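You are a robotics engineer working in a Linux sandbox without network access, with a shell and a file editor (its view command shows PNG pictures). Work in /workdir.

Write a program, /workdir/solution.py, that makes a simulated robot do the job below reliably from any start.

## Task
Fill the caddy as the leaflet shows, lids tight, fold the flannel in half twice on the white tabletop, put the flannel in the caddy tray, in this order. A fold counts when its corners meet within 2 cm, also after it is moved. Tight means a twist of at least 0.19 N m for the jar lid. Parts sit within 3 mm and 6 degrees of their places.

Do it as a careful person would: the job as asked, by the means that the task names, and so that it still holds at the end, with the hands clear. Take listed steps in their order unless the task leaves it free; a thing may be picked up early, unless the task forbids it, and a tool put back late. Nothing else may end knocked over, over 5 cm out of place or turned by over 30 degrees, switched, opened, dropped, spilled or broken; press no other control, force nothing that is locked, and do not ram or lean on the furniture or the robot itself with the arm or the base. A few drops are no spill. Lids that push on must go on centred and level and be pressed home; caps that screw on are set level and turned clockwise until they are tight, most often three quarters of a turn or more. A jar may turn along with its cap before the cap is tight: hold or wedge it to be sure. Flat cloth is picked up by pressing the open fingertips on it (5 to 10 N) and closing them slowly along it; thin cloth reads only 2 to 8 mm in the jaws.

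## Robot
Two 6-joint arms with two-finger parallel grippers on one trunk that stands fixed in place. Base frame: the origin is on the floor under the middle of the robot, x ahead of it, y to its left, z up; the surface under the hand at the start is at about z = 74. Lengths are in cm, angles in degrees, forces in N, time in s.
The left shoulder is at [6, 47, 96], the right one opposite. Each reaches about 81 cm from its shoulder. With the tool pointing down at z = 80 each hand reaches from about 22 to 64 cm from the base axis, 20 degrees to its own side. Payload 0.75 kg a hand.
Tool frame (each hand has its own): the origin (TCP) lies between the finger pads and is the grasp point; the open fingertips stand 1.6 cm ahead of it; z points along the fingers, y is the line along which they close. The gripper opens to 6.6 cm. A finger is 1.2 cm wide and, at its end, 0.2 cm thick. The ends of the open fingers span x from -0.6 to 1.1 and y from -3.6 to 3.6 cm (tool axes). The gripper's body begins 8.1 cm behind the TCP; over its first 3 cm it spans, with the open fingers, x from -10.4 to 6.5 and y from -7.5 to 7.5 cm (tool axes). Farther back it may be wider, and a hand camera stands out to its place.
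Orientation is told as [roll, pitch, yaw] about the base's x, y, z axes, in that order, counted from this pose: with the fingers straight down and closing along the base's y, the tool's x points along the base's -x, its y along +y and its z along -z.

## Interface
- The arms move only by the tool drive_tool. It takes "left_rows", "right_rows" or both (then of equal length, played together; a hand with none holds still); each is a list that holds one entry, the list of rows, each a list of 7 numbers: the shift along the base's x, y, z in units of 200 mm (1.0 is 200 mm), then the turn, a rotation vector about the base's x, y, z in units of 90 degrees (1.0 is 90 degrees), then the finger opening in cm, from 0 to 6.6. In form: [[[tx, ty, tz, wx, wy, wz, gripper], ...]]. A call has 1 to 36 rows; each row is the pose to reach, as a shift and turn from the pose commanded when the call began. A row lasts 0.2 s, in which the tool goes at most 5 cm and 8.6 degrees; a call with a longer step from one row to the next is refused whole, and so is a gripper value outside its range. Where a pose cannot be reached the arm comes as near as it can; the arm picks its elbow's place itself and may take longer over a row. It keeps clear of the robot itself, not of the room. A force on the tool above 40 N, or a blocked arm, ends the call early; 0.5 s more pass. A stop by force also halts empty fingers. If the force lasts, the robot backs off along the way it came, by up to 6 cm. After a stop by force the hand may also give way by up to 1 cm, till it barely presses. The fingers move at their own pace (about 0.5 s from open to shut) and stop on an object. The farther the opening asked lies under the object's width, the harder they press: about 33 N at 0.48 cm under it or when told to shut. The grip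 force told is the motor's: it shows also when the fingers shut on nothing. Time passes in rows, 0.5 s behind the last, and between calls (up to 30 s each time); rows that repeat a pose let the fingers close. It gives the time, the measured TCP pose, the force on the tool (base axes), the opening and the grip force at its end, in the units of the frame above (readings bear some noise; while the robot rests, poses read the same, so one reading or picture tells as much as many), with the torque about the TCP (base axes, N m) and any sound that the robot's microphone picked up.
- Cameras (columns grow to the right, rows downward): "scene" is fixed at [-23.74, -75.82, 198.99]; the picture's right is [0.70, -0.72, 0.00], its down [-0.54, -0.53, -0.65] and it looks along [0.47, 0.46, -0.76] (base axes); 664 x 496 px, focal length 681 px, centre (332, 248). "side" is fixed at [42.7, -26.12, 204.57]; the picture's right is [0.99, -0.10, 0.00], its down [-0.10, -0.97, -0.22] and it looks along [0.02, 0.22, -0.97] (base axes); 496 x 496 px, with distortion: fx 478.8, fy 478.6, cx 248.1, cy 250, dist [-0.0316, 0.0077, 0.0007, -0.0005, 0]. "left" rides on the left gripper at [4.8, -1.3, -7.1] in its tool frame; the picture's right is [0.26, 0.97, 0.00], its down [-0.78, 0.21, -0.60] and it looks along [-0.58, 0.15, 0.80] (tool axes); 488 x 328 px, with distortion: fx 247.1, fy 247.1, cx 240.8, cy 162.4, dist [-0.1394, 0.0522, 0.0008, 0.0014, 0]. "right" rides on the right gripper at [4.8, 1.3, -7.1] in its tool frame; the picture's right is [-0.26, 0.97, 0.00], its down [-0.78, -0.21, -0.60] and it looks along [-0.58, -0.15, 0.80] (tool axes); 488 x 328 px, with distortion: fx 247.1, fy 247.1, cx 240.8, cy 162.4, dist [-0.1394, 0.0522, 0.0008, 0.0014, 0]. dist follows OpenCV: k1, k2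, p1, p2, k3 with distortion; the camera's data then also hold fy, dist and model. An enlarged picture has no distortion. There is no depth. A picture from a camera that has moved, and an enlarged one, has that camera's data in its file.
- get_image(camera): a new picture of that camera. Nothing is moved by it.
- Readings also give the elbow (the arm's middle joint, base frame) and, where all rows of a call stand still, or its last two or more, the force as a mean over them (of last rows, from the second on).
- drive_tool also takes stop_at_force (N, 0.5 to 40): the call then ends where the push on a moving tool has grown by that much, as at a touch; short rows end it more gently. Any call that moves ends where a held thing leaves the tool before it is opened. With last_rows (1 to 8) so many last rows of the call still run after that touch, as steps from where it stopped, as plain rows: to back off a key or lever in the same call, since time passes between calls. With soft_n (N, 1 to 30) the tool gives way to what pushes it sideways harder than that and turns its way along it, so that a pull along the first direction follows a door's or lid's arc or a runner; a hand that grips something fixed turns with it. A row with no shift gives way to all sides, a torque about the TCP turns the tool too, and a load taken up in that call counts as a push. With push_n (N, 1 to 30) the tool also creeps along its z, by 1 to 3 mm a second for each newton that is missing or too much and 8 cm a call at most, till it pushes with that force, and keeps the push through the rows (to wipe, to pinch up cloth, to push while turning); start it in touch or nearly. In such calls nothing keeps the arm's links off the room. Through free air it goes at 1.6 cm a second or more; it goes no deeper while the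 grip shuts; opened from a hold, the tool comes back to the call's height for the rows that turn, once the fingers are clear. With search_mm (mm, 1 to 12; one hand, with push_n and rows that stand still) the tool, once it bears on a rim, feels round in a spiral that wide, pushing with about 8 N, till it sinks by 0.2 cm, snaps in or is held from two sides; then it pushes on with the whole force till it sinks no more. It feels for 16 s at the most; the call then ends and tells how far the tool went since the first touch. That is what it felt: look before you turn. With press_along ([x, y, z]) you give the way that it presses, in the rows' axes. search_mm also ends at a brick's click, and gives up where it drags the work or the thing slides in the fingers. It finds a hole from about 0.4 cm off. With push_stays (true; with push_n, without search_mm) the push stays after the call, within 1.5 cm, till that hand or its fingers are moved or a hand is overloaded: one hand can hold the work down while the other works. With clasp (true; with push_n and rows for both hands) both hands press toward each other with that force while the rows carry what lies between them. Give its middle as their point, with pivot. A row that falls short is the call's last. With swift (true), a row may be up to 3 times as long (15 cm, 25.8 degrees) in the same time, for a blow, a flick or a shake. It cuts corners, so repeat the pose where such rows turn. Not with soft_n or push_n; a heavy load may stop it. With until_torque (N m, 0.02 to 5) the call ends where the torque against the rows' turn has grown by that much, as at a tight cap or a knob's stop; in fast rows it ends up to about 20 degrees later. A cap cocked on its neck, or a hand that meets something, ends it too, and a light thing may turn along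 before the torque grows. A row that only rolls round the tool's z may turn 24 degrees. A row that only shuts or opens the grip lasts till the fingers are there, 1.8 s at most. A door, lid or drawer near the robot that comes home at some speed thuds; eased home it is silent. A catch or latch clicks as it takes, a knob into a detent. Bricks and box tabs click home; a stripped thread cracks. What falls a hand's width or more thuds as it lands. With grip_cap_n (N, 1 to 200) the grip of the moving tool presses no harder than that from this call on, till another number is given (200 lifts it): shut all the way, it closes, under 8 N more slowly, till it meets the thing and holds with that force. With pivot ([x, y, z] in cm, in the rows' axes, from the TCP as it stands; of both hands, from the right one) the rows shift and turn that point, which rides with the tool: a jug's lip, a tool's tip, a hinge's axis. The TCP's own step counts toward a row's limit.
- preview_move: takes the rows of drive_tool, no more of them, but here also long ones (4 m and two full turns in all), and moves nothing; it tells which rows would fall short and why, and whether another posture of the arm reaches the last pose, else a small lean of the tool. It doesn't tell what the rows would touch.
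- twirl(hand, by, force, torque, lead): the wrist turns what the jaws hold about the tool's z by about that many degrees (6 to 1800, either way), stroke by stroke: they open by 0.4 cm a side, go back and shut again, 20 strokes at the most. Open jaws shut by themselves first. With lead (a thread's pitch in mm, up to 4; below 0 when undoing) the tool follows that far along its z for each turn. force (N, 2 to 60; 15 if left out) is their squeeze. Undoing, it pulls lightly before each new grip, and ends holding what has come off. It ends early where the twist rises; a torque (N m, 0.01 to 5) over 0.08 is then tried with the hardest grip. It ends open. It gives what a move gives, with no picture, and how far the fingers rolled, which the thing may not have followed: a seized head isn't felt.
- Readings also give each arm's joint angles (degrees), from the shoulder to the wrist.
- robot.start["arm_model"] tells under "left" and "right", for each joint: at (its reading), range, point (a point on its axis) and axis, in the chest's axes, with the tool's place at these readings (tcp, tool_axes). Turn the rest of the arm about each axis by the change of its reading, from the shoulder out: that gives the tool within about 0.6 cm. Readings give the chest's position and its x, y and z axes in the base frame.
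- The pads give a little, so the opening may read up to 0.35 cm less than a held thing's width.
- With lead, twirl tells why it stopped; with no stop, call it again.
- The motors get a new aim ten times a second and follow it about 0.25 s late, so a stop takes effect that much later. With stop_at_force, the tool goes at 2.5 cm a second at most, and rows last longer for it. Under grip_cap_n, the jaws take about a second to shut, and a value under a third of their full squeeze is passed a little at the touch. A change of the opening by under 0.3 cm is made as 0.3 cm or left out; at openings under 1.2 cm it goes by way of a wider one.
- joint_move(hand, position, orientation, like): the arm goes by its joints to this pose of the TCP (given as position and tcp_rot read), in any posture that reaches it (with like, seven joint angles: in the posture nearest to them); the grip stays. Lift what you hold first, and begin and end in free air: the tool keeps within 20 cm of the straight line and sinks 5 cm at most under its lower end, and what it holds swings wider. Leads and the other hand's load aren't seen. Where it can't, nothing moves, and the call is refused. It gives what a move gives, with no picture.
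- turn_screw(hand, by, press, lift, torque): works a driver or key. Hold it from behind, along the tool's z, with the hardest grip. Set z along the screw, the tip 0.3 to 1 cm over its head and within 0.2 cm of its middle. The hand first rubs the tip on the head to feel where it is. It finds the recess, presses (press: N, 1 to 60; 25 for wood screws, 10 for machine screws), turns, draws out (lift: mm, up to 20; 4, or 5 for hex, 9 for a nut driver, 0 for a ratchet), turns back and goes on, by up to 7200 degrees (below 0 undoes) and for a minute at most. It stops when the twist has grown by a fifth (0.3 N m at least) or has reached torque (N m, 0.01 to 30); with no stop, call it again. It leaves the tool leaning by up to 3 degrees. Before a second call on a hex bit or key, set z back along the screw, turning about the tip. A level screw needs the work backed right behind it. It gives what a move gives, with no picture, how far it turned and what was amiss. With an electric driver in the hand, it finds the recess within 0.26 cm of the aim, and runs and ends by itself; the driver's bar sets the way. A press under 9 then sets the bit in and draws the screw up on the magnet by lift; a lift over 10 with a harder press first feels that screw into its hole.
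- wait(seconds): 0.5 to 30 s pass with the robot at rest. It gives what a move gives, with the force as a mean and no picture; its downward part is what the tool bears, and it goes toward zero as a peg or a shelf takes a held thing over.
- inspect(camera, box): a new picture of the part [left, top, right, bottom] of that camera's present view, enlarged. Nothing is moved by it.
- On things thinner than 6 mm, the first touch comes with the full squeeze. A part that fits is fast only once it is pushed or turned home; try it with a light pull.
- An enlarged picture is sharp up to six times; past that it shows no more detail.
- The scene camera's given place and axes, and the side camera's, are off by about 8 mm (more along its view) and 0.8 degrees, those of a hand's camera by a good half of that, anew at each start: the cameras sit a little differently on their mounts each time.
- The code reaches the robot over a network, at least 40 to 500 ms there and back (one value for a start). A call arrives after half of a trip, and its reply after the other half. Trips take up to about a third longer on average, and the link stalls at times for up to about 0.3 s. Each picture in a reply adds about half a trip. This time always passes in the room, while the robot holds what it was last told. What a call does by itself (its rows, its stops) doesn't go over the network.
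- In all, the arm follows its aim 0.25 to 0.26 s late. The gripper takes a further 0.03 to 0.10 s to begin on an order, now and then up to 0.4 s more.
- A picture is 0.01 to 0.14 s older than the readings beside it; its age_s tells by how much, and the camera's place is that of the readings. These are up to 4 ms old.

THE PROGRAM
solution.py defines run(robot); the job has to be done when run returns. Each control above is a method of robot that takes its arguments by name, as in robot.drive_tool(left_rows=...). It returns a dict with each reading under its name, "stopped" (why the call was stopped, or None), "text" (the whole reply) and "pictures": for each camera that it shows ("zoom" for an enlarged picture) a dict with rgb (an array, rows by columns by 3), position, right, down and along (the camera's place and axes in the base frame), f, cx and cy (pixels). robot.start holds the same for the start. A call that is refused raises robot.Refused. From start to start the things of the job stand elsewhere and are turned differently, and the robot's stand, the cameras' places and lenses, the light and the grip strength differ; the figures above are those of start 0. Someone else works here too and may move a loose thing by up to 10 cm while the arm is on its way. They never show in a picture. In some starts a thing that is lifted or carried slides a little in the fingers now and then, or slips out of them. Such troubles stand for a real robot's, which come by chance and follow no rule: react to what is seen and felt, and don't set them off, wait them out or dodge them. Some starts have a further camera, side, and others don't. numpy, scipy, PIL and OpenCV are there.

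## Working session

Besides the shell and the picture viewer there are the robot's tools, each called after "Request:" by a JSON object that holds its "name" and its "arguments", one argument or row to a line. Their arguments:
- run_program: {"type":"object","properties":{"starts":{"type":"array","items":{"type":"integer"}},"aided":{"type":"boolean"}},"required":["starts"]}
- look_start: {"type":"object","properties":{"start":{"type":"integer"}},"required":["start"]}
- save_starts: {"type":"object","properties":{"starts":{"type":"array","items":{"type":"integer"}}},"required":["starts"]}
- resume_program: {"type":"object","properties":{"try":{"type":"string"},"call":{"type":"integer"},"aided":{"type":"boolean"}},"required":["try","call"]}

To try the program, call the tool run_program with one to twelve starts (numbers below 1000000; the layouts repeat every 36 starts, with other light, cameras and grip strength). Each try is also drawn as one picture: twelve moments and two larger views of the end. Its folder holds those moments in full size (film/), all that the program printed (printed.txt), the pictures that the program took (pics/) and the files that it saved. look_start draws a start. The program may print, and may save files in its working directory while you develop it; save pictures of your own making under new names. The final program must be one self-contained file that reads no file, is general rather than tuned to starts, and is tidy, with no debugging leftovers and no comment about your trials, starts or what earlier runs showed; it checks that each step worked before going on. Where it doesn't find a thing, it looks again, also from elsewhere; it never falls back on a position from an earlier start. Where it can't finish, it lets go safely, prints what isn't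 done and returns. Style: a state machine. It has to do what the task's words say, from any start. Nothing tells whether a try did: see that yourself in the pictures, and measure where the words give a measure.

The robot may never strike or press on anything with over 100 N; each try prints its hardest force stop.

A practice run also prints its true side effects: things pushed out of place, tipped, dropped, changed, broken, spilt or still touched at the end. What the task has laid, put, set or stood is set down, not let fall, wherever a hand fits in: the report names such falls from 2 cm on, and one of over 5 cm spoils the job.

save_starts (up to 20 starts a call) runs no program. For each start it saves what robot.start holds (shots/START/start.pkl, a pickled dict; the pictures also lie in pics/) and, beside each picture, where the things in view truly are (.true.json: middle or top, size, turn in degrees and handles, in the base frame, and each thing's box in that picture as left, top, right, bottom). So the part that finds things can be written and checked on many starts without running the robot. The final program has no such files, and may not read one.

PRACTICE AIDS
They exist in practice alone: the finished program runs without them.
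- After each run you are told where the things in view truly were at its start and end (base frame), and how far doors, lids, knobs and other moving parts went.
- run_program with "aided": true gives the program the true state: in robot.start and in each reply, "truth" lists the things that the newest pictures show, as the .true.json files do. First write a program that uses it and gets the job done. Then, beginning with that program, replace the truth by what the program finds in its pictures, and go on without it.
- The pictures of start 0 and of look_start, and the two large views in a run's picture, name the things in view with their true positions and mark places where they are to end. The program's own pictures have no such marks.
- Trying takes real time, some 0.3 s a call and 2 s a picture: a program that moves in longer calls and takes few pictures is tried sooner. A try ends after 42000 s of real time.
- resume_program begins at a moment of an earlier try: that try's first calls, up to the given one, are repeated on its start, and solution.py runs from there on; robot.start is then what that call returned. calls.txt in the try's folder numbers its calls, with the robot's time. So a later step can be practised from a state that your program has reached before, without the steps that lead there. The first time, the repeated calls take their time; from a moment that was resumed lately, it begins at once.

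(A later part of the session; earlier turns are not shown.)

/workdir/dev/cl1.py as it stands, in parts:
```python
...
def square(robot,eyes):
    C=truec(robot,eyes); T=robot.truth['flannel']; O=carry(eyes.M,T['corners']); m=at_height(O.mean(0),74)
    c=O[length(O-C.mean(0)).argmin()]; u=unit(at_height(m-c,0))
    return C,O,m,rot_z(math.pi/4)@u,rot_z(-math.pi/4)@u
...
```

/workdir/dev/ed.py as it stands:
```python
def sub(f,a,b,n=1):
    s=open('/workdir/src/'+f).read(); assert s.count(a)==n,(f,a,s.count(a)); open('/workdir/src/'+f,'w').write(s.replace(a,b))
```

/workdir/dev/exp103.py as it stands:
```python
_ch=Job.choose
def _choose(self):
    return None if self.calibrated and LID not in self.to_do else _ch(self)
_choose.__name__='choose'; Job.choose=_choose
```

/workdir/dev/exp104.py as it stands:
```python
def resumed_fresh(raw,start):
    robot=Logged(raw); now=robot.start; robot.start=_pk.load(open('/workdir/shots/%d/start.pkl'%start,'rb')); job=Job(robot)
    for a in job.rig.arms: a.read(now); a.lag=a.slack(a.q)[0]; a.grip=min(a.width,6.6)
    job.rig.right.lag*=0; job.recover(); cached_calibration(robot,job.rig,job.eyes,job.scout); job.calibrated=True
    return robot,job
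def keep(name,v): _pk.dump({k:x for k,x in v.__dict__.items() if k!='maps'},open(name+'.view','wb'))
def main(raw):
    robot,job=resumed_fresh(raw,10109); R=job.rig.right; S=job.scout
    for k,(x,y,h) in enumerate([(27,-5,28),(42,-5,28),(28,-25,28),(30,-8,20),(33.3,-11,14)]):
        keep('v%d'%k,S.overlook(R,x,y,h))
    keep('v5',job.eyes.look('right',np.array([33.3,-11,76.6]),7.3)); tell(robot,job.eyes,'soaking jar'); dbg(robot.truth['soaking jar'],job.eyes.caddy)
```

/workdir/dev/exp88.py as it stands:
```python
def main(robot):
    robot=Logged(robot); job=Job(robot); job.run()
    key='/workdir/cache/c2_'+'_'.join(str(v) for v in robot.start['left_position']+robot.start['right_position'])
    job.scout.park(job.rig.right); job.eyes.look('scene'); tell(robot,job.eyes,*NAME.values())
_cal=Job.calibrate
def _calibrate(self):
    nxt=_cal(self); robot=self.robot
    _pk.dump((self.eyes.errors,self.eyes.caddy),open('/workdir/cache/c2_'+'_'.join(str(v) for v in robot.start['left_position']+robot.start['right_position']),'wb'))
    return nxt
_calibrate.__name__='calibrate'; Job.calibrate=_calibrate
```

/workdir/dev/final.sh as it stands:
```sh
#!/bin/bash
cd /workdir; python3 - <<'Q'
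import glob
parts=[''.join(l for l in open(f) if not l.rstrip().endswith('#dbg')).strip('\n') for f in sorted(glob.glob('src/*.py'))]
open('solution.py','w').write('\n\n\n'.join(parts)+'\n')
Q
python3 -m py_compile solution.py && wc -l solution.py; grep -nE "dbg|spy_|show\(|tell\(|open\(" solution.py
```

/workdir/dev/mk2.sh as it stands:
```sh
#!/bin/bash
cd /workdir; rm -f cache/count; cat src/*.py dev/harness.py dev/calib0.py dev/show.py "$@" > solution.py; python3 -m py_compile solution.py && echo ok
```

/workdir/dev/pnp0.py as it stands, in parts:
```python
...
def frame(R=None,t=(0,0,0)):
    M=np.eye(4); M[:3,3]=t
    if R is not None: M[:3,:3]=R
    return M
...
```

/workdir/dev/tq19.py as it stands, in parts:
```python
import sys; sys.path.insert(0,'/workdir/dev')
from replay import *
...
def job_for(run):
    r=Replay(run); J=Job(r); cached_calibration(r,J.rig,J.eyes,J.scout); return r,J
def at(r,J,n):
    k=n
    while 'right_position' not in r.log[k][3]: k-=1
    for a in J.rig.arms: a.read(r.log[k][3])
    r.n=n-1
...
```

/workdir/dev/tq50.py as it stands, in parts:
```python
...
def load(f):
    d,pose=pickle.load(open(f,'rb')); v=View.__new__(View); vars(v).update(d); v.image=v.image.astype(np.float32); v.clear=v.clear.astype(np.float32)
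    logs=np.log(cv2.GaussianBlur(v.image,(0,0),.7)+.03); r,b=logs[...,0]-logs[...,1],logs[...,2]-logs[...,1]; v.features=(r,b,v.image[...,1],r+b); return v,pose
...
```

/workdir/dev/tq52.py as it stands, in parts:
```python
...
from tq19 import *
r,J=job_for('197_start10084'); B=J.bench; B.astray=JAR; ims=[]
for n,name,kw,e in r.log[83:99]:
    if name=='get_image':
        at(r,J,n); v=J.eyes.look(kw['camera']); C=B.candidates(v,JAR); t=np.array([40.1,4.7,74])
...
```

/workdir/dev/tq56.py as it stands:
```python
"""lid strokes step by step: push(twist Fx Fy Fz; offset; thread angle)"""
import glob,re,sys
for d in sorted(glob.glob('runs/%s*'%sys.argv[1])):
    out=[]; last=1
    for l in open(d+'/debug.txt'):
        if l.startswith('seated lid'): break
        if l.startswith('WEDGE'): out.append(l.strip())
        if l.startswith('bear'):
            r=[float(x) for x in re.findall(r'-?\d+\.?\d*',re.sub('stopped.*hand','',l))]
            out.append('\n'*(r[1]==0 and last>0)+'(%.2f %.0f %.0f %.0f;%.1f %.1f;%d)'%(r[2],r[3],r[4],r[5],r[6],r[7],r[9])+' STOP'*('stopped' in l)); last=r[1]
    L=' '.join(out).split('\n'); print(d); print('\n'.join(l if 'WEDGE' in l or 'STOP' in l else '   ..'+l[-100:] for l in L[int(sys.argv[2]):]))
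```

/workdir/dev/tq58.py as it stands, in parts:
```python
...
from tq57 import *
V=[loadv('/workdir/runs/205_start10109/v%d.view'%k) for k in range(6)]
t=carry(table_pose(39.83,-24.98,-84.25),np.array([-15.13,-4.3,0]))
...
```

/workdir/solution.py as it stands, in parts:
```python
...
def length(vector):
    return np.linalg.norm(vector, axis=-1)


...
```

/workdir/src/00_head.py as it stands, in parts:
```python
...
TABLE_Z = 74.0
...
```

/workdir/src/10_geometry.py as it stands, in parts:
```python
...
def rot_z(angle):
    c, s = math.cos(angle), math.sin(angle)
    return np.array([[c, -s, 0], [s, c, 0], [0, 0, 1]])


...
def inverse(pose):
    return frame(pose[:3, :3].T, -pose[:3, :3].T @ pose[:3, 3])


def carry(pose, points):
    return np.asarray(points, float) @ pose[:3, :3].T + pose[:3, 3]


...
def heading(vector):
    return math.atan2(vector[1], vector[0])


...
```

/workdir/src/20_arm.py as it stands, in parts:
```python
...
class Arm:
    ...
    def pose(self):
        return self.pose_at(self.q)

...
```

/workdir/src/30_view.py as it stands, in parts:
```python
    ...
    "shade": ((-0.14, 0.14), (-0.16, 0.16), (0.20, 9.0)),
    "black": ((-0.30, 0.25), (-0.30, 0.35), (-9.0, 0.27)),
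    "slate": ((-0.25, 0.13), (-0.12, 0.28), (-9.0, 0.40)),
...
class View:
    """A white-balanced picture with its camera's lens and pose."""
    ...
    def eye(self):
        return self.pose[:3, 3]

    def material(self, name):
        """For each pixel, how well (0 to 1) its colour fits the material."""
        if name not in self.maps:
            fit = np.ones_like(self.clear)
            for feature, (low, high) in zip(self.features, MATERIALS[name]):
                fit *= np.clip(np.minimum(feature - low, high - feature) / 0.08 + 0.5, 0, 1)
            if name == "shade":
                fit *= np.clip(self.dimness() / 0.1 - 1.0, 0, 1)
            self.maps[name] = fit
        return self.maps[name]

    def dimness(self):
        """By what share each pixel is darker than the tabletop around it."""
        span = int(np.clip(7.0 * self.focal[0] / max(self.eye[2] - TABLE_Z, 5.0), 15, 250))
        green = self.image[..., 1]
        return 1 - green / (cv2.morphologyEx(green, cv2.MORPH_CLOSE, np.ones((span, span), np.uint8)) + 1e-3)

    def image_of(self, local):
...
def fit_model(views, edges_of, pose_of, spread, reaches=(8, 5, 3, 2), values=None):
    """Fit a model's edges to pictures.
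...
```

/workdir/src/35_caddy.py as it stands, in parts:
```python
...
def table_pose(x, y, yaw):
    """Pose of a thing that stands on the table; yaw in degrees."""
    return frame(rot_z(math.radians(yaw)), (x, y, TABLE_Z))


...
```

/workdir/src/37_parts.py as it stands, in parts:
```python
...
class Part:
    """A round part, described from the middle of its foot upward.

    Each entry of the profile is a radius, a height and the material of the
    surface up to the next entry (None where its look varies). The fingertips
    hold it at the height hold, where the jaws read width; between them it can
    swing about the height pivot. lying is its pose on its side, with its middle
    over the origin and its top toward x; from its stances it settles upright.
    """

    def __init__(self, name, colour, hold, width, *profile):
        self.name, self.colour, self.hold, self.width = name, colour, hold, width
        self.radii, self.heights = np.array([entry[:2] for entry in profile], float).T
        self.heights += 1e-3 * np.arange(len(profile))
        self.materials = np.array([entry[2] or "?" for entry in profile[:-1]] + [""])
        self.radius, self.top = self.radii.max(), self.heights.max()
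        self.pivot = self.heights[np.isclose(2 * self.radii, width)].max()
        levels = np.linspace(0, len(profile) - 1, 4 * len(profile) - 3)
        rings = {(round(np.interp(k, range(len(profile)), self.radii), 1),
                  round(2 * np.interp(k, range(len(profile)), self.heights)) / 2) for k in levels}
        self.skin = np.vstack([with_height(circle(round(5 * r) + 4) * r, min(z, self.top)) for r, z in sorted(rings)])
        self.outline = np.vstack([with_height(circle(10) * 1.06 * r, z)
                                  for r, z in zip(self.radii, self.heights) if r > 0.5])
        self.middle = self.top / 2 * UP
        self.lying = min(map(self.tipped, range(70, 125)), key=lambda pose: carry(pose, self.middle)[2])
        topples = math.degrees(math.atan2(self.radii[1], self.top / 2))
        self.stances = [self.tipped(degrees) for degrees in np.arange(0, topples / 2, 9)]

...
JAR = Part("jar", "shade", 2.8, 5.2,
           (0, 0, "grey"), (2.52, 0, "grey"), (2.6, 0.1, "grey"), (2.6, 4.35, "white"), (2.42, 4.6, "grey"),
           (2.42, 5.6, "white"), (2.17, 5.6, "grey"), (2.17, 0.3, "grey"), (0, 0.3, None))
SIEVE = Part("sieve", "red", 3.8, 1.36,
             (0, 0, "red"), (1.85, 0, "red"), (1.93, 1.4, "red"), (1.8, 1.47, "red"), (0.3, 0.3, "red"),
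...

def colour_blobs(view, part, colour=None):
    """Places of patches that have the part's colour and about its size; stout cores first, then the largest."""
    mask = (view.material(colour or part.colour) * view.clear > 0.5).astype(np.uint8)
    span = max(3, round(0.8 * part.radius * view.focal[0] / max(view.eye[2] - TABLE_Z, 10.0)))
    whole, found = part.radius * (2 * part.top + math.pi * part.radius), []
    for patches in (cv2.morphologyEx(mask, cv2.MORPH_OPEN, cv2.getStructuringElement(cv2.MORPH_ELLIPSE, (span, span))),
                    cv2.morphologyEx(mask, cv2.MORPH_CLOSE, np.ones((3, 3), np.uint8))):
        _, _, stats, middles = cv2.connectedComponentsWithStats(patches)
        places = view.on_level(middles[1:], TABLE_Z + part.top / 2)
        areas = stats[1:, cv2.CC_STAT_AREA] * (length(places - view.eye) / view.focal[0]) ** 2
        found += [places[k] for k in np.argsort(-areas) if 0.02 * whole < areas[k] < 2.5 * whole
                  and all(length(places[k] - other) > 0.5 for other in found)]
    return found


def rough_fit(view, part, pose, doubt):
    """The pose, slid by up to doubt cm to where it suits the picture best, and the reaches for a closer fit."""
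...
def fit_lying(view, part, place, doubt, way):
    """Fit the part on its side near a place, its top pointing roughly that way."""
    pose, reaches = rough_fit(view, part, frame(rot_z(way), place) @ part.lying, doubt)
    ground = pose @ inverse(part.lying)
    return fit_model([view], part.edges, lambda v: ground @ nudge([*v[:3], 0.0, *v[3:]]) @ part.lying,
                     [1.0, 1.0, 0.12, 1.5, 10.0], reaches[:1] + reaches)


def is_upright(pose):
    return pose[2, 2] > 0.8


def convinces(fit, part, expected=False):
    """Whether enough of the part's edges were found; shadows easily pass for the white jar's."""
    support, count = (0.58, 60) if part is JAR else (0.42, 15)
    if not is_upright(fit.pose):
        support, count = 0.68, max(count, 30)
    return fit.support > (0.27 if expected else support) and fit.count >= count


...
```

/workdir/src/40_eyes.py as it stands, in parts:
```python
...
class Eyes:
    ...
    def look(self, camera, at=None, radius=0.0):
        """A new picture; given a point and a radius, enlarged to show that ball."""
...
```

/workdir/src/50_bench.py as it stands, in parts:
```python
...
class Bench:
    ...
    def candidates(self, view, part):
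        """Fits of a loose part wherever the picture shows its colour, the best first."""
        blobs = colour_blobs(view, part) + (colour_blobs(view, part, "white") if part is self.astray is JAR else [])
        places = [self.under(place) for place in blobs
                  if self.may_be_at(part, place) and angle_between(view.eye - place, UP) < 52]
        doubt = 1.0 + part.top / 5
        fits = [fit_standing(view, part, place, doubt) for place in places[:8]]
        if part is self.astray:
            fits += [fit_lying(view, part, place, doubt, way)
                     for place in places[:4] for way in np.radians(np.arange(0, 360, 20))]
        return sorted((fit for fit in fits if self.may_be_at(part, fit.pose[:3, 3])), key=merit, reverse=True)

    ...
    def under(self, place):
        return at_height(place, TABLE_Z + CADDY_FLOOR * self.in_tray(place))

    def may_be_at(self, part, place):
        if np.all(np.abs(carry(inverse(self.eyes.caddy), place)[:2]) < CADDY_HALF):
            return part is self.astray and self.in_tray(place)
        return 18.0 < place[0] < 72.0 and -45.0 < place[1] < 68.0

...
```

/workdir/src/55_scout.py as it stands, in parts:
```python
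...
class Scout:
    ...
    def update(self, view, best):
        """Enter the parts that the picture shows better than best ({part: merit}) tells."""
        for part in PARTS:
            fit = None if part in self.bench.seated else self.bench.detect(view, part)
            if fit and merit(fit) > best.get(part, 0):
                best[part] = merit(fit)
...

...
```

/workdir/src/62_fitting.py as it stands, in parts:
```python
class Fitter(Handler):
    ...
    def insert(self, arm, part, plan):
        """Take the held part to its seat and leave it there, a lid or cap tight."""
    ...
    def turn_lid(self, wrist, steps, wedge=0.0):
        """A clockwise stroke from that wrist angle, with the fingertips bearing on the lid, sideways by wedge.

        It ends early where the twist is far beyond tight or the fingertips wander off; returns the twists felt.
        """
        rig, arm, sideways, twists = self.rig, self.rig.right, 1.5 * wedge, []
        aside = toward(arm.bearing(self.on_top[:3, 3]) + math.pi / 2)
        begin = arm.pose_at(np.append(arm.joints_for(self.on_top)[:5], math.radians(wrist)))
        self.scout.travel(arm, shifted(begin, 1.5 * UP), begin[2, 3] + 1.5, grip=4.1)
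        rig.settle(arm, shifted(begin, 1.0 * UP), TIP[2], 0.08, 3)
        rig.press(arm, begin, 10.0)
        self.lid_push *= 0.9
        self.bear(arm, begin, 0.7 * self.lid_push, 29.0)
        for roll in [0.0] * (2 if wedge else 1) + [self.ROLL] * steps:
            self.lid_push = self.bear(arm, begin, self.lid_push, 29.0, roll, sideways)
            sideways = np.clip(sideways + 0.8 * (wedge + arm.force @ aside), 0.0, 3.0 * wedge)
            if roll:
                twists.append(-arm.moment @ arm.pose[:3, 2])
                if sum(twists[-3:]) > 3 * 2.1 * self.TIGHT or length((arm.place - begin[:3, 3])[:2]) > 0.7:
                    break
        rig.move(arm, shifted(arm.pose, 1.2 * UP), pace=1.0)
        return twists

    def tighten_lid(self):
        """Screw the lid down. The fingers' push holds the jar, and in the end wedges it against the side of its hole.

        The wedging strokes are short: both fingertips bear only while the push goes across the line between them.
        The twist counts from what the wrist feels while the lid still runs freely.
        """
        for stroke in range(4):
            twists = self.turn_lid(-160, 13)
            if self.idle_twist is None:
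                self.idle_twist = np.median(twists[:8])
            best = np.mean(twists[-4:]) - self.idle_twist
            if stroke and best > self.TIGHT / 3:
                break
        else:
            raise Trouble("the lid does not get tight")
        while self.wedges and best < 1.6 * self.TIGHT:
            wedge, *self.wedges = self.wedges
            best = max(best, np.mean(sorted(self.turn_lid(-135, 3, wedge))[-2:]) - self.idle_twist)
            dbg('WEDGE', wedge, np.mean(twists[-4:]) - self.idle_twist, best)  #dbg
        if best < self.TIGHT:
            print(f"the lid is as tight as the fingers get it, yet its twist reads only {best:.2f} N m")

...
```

View /workdir/view/m.png

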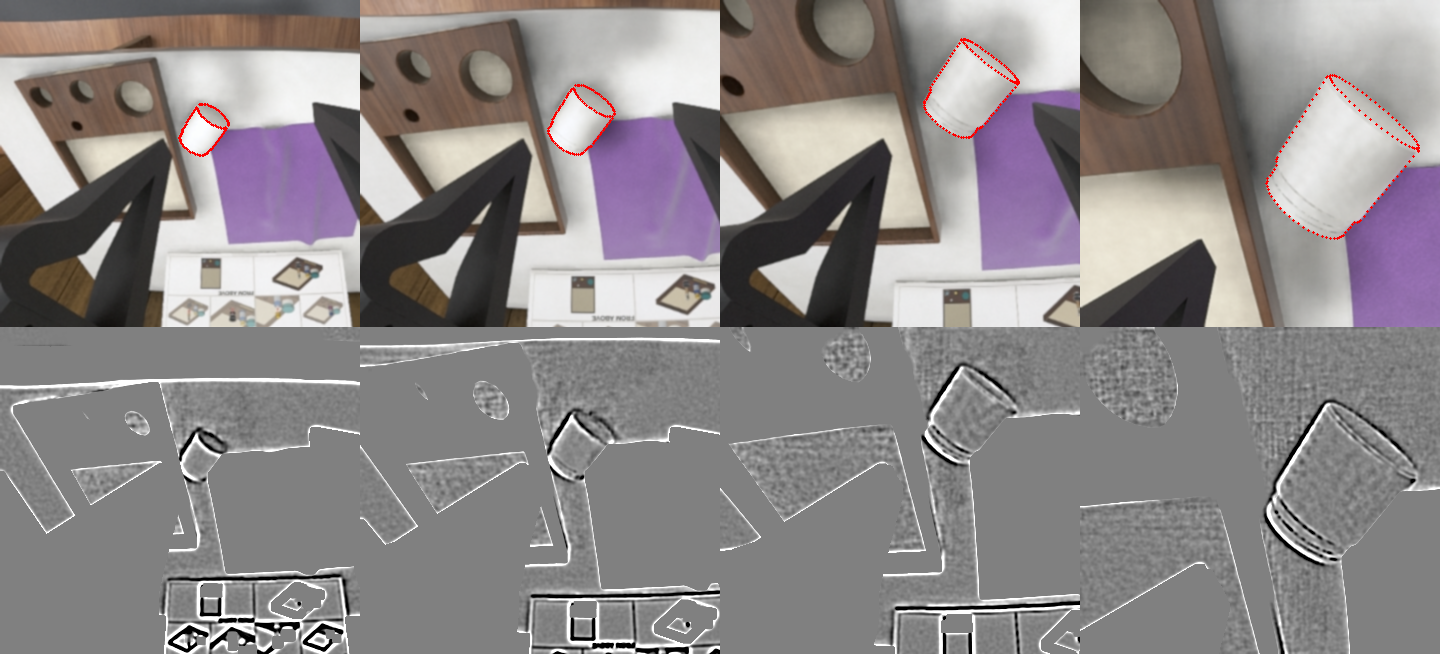

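```bash
cd /workdir && python3 - <<'E'
import sys; sys.path.insert(0,'dev')
from ed import sub
sub('30_view.py','''    "black": ((''','''    "outlined": ((-0.14, 0.14), (-0.18, 0.16), (0.20, 9.0)),
    "black": ((''')
sub('30_view.py','''            self.maps[name] = fit
''','''            elif name == "outlined":
                fit *= cv2.morphologyEx(self.fine_lines(), cv2.MORPH_CLOSE, self.square(5.5))
            self.maps[name] = fit
''')
sub('30_view.py','''    def dimness(self):
        """By what share each pixel is darker than the tabletop around it."""
        span = int(np.clip(7.0 * self.focal[0] / max(self.eye[2] - TABLE_Z, 5.0), 15, 250))
        green = self.image[..., 1]
        return 1 - green / (cv2.morphologyEx(green, cv2.MORPH_CLOSE, np.ones((span, span), np.uint8)) + 1e-3)
''','''    def square(self, side):
        """A kernel that covers about that many cm of the tabletop."""
        span = int(np.clip(side * self.focal[0] / max(self.eye[2] - TABLE_Z, 5.0), 15, 250))
        return np.ones((span, span), np.uint8)

    def dimness(self):
        """By what share each pixel is darker than the tabletop around it."""
        green = self.image[..., 1]
        return 1 - green / (cv2.morphologyEx(green, cv2.MORPH_CLOSE, self.square(7.0)) + 1e-3)

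    def fine_lines(self):
        """Marks the dark side of sharp edges between two whites; shadows are too soft to make them."""
        fine, coarse = (cv2.GaussianBlur(np.log(self.image[..., 1] + 0.03), (0, 0), width) for width in (1.0, 2.0))
        return (fine < coarse - 0.016) * cv2.erode(self.material("table") * self.clear, np.ones((7, 7), np.uint8))
''')
sub('37_parts.py','''    over the origin and its top toward x; from its stances it settles upright.
''','''    over the origin and its top toward x, and on_side is how it looks then; from
    its stances it settles upright.
''')
sub('37_parts.py','''        topples = math.degrees(''','''        self.on_side = self
        topples = math.degrees(''')
sub('37_parts.py','''SIEVE = Part("sieve"''','''JAR.on_side = Part("jar", "outlined", JAR.hold, JAR.width,
                   *zip(JAR.radii, JAR.heights, "grey white white grey white white grey grey ?".split()))
SIEVE = Part("sieve"''')
sub('37_parts.py','''    pose, reaches = rough_fit(view, part, frame(rot_z(way), place) @ part.lying, doubt)
    ground = pose @ inverse(part.lying)
    return fit_model([view], part.edges, lambda''','''    pose, reaches = rough_fit(view, part.on_side, frame(rot_z(way), place) @ part.lying, doubt)
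    ground = pose @ inverse(part.lying)
    return fit_model([view], part.on_side.edges, lambda''')
sub('37_parts.py','''def colour_blobs(view, part, colour=None):
    """Places of patches that have the part's colour and about its size; stout cores first, then the largest."""
    mask = (view.material(colour or part.colour)''','''def colour_blobs(view, part, colour):
    """Places of patches that have that colour and about the part's size; stout cores first, then the largest."""
    mask = (view.material(colour)''')
sub('50_bench.py','''        blobs = colour_blobs(view, part) + (colour_blobs(view, part, "white") if part is self.astray is JAR else [])
        places = [self.under(place) for place in blobs
''','''        colours = (JAR.on_side.colour, "white", JAR.colour) if part is self.astray is JAR else (part.colour,)
        places = [self.under(place) for colour in colours for place in colour_blobs(view, part, colour)
''')
sub('50_bench.py','for place in places[:8]]','for place in places[:4 + 4 * len(colours)]]')
sub('50_bench.py','for place in places[:4] for way','for place in places[:3 + len(colours)] for way')
E
grep -n "colour_blobs" src/*.py | cut -c1-80; dev/mk2.sh dev/exp88.py; cat > dev/tq59.py <<'E'
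import sys,time; sys.path.insert(0,'/workdir/dev')
from tq19 import *
def loadv(f):
    v=View.__new__(View); v.__dict__.update(pickle.load(open(f,'rb'))); v.maps={}; return v
def rep(n,B,v):
    t0=time.time(); C=B.candidates(v,JAR)
    print(n,'%.1fs'%(time.time()-t0),[[tuple(int(x) for x in b[:2]) for b in colour_blobs(v,JAR,c) if B.may_be_at(JAR,b)][:4] for c in ('outlined','white')],[(carry(f.pose,JAR.middle)[:2].round().tolist(),is_upright(f.pose) or round(math.degrees(heading(f.pose[:3,2]))),round(f.support,2),f.count,'Y'*convinces(f,JAR)) for f in C][:1])
r,J=job_for('197_start10084'); B=J.bench; B.astray=JAR
for n,name,kw,e in r.log[83:105]:
    if name=='get_image' and kw['camera']!='scene': at(r,J,n); rep(n,B,J.eyes.look(kw['camera']))
J.eyes.caddy=table_pose(39.83,-24.98,-84.25)
for k in range(6): rep(k,B,loadv('/workdir/runs/205_start10109/v%d.view'%k))
for run in ('202_start10106','202_start10112','202_start10116'):
    r,J=job_for(run); B=J.bench; B.astray=JAR; print(run); c=0
    for n,name,kw,e in r.log[36:70]:
        if name=='get_image' and kw['camera']!='scene' and c<6: c+=1; at(r,J,n); rep(n,B,J.eyes.look(kw['camera']))
E
python3 dev/tq59.py
```

```text
src/37_parts.py:111:def colour_blobs(view, part, colour):
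src/50_bench.py:110:        places = [self.under(place) for colour in colours fo
ok
87 4.6s [[(38, 3), (21, 23)], [(39, 5), (41, -33), (34, -9), (55, -23)]] [([40.0, 5.0], 46, 0.98, 114, 'Y')]
89 4.7s [[], [(59, -41), (39, 5), (49, -43), (33, -4)]] [([40.0, 5.0], 46, 0.99, 119, 'Y')]
92 4.5s [[(45, 62), (46, 62)], [(51, 65), (40, 5)]] [([40.0, 5.0], -133, 0.91, 51, '')]
94 4.5s [[(21, 50), (35, 63)], []] [([23.0, 60.0], -179, 0.32, 42, '')]
96 4.9s [[(44, 62), (40, 3), (35, 62), (31, 63)], [(39, 4), (31, 11)]] [([40.0, 5.0], -136, 0.74, 64, 'Y')]
98 4.8s [[(47, 63), (52, 62)], []] [([62.0, 3.0], -3, 0.8, 16, '')]
99 5.2s [[(47, 63), (52, 62)], []] [([62.0, 3.0], -2, 0.79, 15, '')]
100 3.1s [[], [(42, -29), (49, -20)]] [([44.0, -28.0], -5, 0.49, 43, '')]
103 4.8s [[(38, 3)], [(39, 5), (41, -33)]] [([40.0, 5.0], 47, 0.98, 115, 'Y')]
0 5.0s [[(33, -10)], [(37, -26), (47, -16)]] [([34.0, -10.0], -34, 0.85, 101, 'Y')]
1 5.3s [[(36, -11), (35, -12), (33, -7), (33, 23)], []] [([34.0, -10.0], -33, 0.76, 73, 'Y')]
2 4.8s [[(30, -11)], []] [([33.0, -12.0], np.True_, 0.57, 32, '')]
3 5.4s [[(33, -10), (66, 13), (22, 12)], [(42, -38), (37, -25), (24, -27), (47, -16)]] [([34.0, -10.0], -34, 0.77, 96, 'Y')]
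4 5.6s [[(33, -10)], [(38, -24), (46, -37), (46, -16), (39, -23)]] [([34.0, -10.0], -34, 0.83, 134, 'Y')]
5 5.7s [[(33, -10)], [(37, -20), (43, -16), (38, -20)]] [([34.0, -10.0], -34, 0.79, 129, 'Y')]
202_start10106
41 4.5s [[(28, 0)], [(43, -35), (57, -20)]] [([28.0, 1.0], np.True_, 0.78, 144, 'Y')]
43 4.8s [[], [(53, -42), (32, -31)]] [([68.0, 5.0], np.True_, 0.39, 51, '')]
46 5.3s [[(44, 63), (26, 1), (44, 62), (27, 0)], [(49, 65)]] [([28.0, 0.0], np.True_, 0.77, 95, 'Y')]
48 5.4s [[(41, 63), (51, 24)], []] [([50.0, 24.0], 76, 0.29, 39, '')]
50 5.4s [[(46, 62)], []] [([52.0, 23.0], -48, 0.37, 25, '')]
52 5.4s [[(47, 63), (52, 63), (51, 25), (50, 24)], []] [([52.0, 23.0], -71, 0.33, 34, '')]
202_start10112
42 5.3s [[], [(32, -23), (42, -15), (41, -44)]] [([31.0, -18.0], 14, 0.51, 54, '')]
44 4.9s [[(34, 23)], [(33, -6)]] [([32.0, -7.0], -174, 0.72, 29, '')]
47 4.8s [[(35, 26), (45, 63), (53, 25)], [(49, 65), (28, -16)]] [([36.0, 26.0], np.True_, 0.76, 137, 'Y')]
49 4.9s [[(53, 23)], []] [([25.0, 60.0], 179, 0.33, 64, '')]
51 4.9s [[(34, 26), (46, 62), (52, 25)], []] [([36.0, 26.0], np.True_, 0.71, 130, 'Y')]
53 4.3s [[(47, 63), (49, 63), (62, 62), (53, 26)], []] [([51.0, 66.0], 2, 0.48, 25, '')]
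202_start10116
41 4.5s [[(22, 24)], [(42, -43), (50, -19), (41, -32), (71, 2)]] [([43.0, -32.0], -72, 0.82, 23, '')]
43 4.4s [[(38, 25)], []] [([44.0, 24.0], -18, 0.6, 29, '')]
46 5.2s [[(43, 62), (44, 61), (33, 33), (38, 25)], [(47, 64)]] [([37.0, 34.0], 43, 0.66, 31, '')]
48 5.4s [[(37, 35), (39, 62), (21, 50), (21, 60)], []] [([37.0, 34.0], np.True_, 0.63, 118, 'Y')]
50 5.5s [[(36, 34), (37, 33), (45, 62)], []] [([37.0, 34.0], np.True_, 0.74, 111, 'Y')]
52 4.4s [[(47, 62), (51, 62)], []] [([53.0, 66.0], 1, 0.33, 22, '')]
```

```bash
cd /workdir && cat > dev/exp105.py <<'E'
def main(raw):
    robot,job=resumed_fresh(raw,10109); job.run()
E
dev/mk2.sh dev/exp104.py dev/exp103.py dev/exp105.py
```

```text
ok
```

Request:
{"name": "resume_program", "arguments": {
  "try": "201_start10109",
  "call": 85,
  "aided": true
}}

```text
start 10109: the program ran to its end; ended at 667 s after 243 calls; force stops 0; side effects: none; picture: runs/206_start10109/film.png
truly, at the start (base frame, cm): caddy middle [38.9, -25.7, 75.5], turned -85.0 degrees; soaking jar middle [54.9, 45.4, 76.8], turned 147.0 degrees; ring sieve middle [38.3, 35.3, 76.3], turned -93.0 degrees; silver wash bottle middle [29.9, 54.0, 78.5], turned 157.0 degrees; eye loupe middle [47.9, 24.1, 76.2], turned 46.0 degrees; ring brush middle [43.7, 31.5, 78.5], turned -112.0 degrees; jar lid middle [31.2, 26.8, 74.7], turned 2.0 degrees; bottle cap middle [38.5, 21.1, 75.0], turned -83.0 degrees; flannel middle [48.2, 4.5, 74.2], its own corners [[31.9, 17.2, 74.1], [34.9, -11.2, 74.3], [64.5, -8.3, 74.1], [61.6, 20.2, 74.1]], 96% lying open; white tabletop top [56.2, 7.5, 74.0], turned -90.0 degrees; caddy tray top [43.5, -25.2, 74.8], turned -85.0 degrees
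truly, at the end (base frame, cm): caddy middle [38.9, -25.7, 75.5], turned -85.0 degrees; soaking jar middle [28.3, -20.2, 77.6], turned 151.0 degrees; ring sieve middle [28.1, -20.3, 77.5], turned -143.0 degrees; silver wash bottle middle [29.9, 54.0, 78.5], turned 157.0 degrees; eye loupe middle [47.9, 24.1, 76.2], turned 46.0 degrees; ring brush middle [43.7, 31.5, 78.5], turned -112.0 degrees; jar lid middle [28.3, -20.2, 80.0], turned 149.0 degrees; bottle cap middle [38.5, 21.1, 75.0], turned -83.0 degrees; flannel middle [48.2, 4.5, 74.2], its own corners [[31.9, 17.2, 74.1], [34.9, -11.2, 74.3], [64.5, -8.3, 74.1], [61.6, 20.2, 74.1]], 96% lying open; white tabletop top [56.2, 7.5, 74.0], turned -90.0 degrees; caddy tray top [43.5, -25.3, 74.8], turned -85.0 degrees
```

```bash
cd /workdir && d=$(ls -d runs/*_start10109 | tail -1); echo $d; grep -vE "^bear|^survey" $d/debug.txt | cut -c1-190 | head -30; python3 dev/tq56.py $(basename $d) 2
```

```text
runs/206_start10109
EXAMINE jar (array([ 0.83, -0.56,  0.  ]), 0.79, 126)
TRUE soaking jar [-15.13  -4.3    2.6 ] [33.3, -11.0, 76.6] 90 [73.4, 79.9]
STAND right jar [-0.53  0.36 -0.77] [ 0.   0.   1.  27.6 -0.  74. ] fit [-0.05  0.01  0.01] 1.09 0.61 86
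gripped 5.06 0.06 [ 0.03 -0.08 -0.06]
bring right jar [ 0  0  0  0  0  0  0  0  0 -1 -1 -1 -1 -1 -1 -1 -1 -1 -2 -2] 5.65
hold jar 5.06 [ 0.12 -0.07 -0.1   0.28 -0.37] [0.02 0.02 0.04 0.51 0.7 ] 0.71 70
set_down 0.25 [-1.8 -3.7 12.6]
EXAMINE jar (array([0., 0., 1.]), 0.85, 164)
TRUE soaking jar [-26.31  -9.24   2.8 ] [27.4, -0.3, 76.8] 0 [74.0, 79.6]
UNDER jar 3.96
pick right jar [1.8  0.   1.14 0.87] fit [-0.03 -0.01  0.04] 0.75 142
gripped 4.93 0.05 [-0.02  0.1  -0.13]
hold jar 4.93 [-0.1  -0.11 -0.04 -0.41 -0.5 ] [0.02 0.01 0.02 0.29 0.29] 0.73 107
bring right jar [0 1 2 4 6 8 9 9 9 9 9] 1.09
hold jar 4.93 [ 0.   -0.   -0.01 -0.08  0.04] [0.02 0.01 0.02 0.3  0.27] 0.73 107
caddy_view 0.98 202 [ 39.67 -24.96 -84.  ] [0.03 0.04 0.12]
hold jar 4.93 [-0.   -0.    0.01 -0.08  0.17] [0.01 0.01 0.02 0.27 0.28] 0.75 110
low [ 0.02 -0.12  0.04 -0.01  0.15 -0.04] [0.03 0.02 0.06 0.24 0.17 0.1 ] 0.87 99
enter jar 0.05 0.0 [ 0.02 -0.05 -0.8 ] [-0.5 -1.1  2.9]
down 0.01 0 [-0.   -0.01  0.01] [ 0.7  0.8 13.6]
low [ 0.08 -0.05 -0.06  0.11  0.04 -0.12] [0.03 0.02 0.05 0.17 0.13 0.09] 0.99 194
seated jar [-0.15 -0.07  0.06] [-0.62  1.04] [0.07 0.07 0.05 0.82 0.73] 0.99 150
TRUE soaking jar [ -6.4  -10.08   3.6 ] [28.3, -20.2, 77.6] 0 [74.8, 80.4]
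UNDER sieve 15.68
pick left sieve [ 1.8   0.   -0.33 -1.16] fit [ 0.01 -0.05  0.  ] 0.87 54
gripped 1.25 0.01 [-0.19  0.06 -0.19]
hold sieve 1.25 [-0.02  0.02  0.21 -0.1   0.19] [0.08 0.04 0.11 0.59 1.05] 0.98 40
bring left sieve [0 0 0 1 1 2 2 2 2 0 0 0 0 0 0 0 0 0] 0.36
hold sieve 1.25 [-0.03  0.    0.04  0.07  0.13] [0.09 0.04 0.11 0.59 1.04] 0.98 40
set_down 0.11 [ 1.6 -3.8 13.3]
runs/206_start10109
   .. 32;0.6 -0.2;356) (0.26 6 -1 31;0.5 -0.4;356) (0.33 4 -1 34;0.4 -0.5;356) (0.34 2 -3 35;0.2 -0.5;1) 
(-0.00 0 1 17;0.1 -0.0;1) (0.10 1 -4 23;0.1 -0.0;1) (0.08 3 -3 26;0.1 -0.0;1) (0.29 2 -6 29;-0.0 -0.0;1) (0.21 2 -6 25;-0.1 0.1;0) (0.26 5 -2 23;-0.2 0.3;1) WEDGE 9.0 0.29 0.29 
(-0.09 3 4 16;-0.0 0.1;0) (0.07 5 1 24;-0.0 0.1;0) (0.10 6 -1 29;-0.0 0.1;0) (0.23 6 -3 27;-0.0 0.1;1) (0.30 7 -4 26;0.0 0.1;1) (0.24 4 -5 23;-0.1 0.2;2) WEDGE 10.5 0.29 0.29 
(-0.05 1 0 20;0.1 0.1;2) (0.09 5 -1 29;0.1 0.1;2) (0.11 2 -6 27;0.1 0.0;2) (0.27 8 -3 31;0.2 0.0;2) (0.40 6 -6 30;0.2 -0.0;3) (0.20 7 -4 20;-0.0 0.2;3) WEDGE 12.0 0.29 0.33
```

```bash
cd /workdir && python3 - <<'E'
import sys; sys.path.insert(0,'dev')
from ed import sub
sub('62_fitting.py','''                if sum(twists[-3:]) > 3 * 2.1 * self.TIGHT or length((arm.place - begin[:3, 3])[:2]) > 0.7:
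                    break
''','''                wandered = length((arm.place - begin[:3, 3])[:2]) > (0.4 if arm.force[2] > 32.0 else 0.7)
                if wandered or sum(twists[-3:]) / 3 > 2.1 * self.TIGHT:
                    break
''')
sub('62_fitting.py','for stroke in range(4):','for stroke in range(6):')
E
dev/final.sh && awk 'length>120' solution.py | wc -l && cp solution.py keep/final_207.py && rm -rf keep/src_207 && cp -r src keep/src_207
```

```text
2823 solution.py
```

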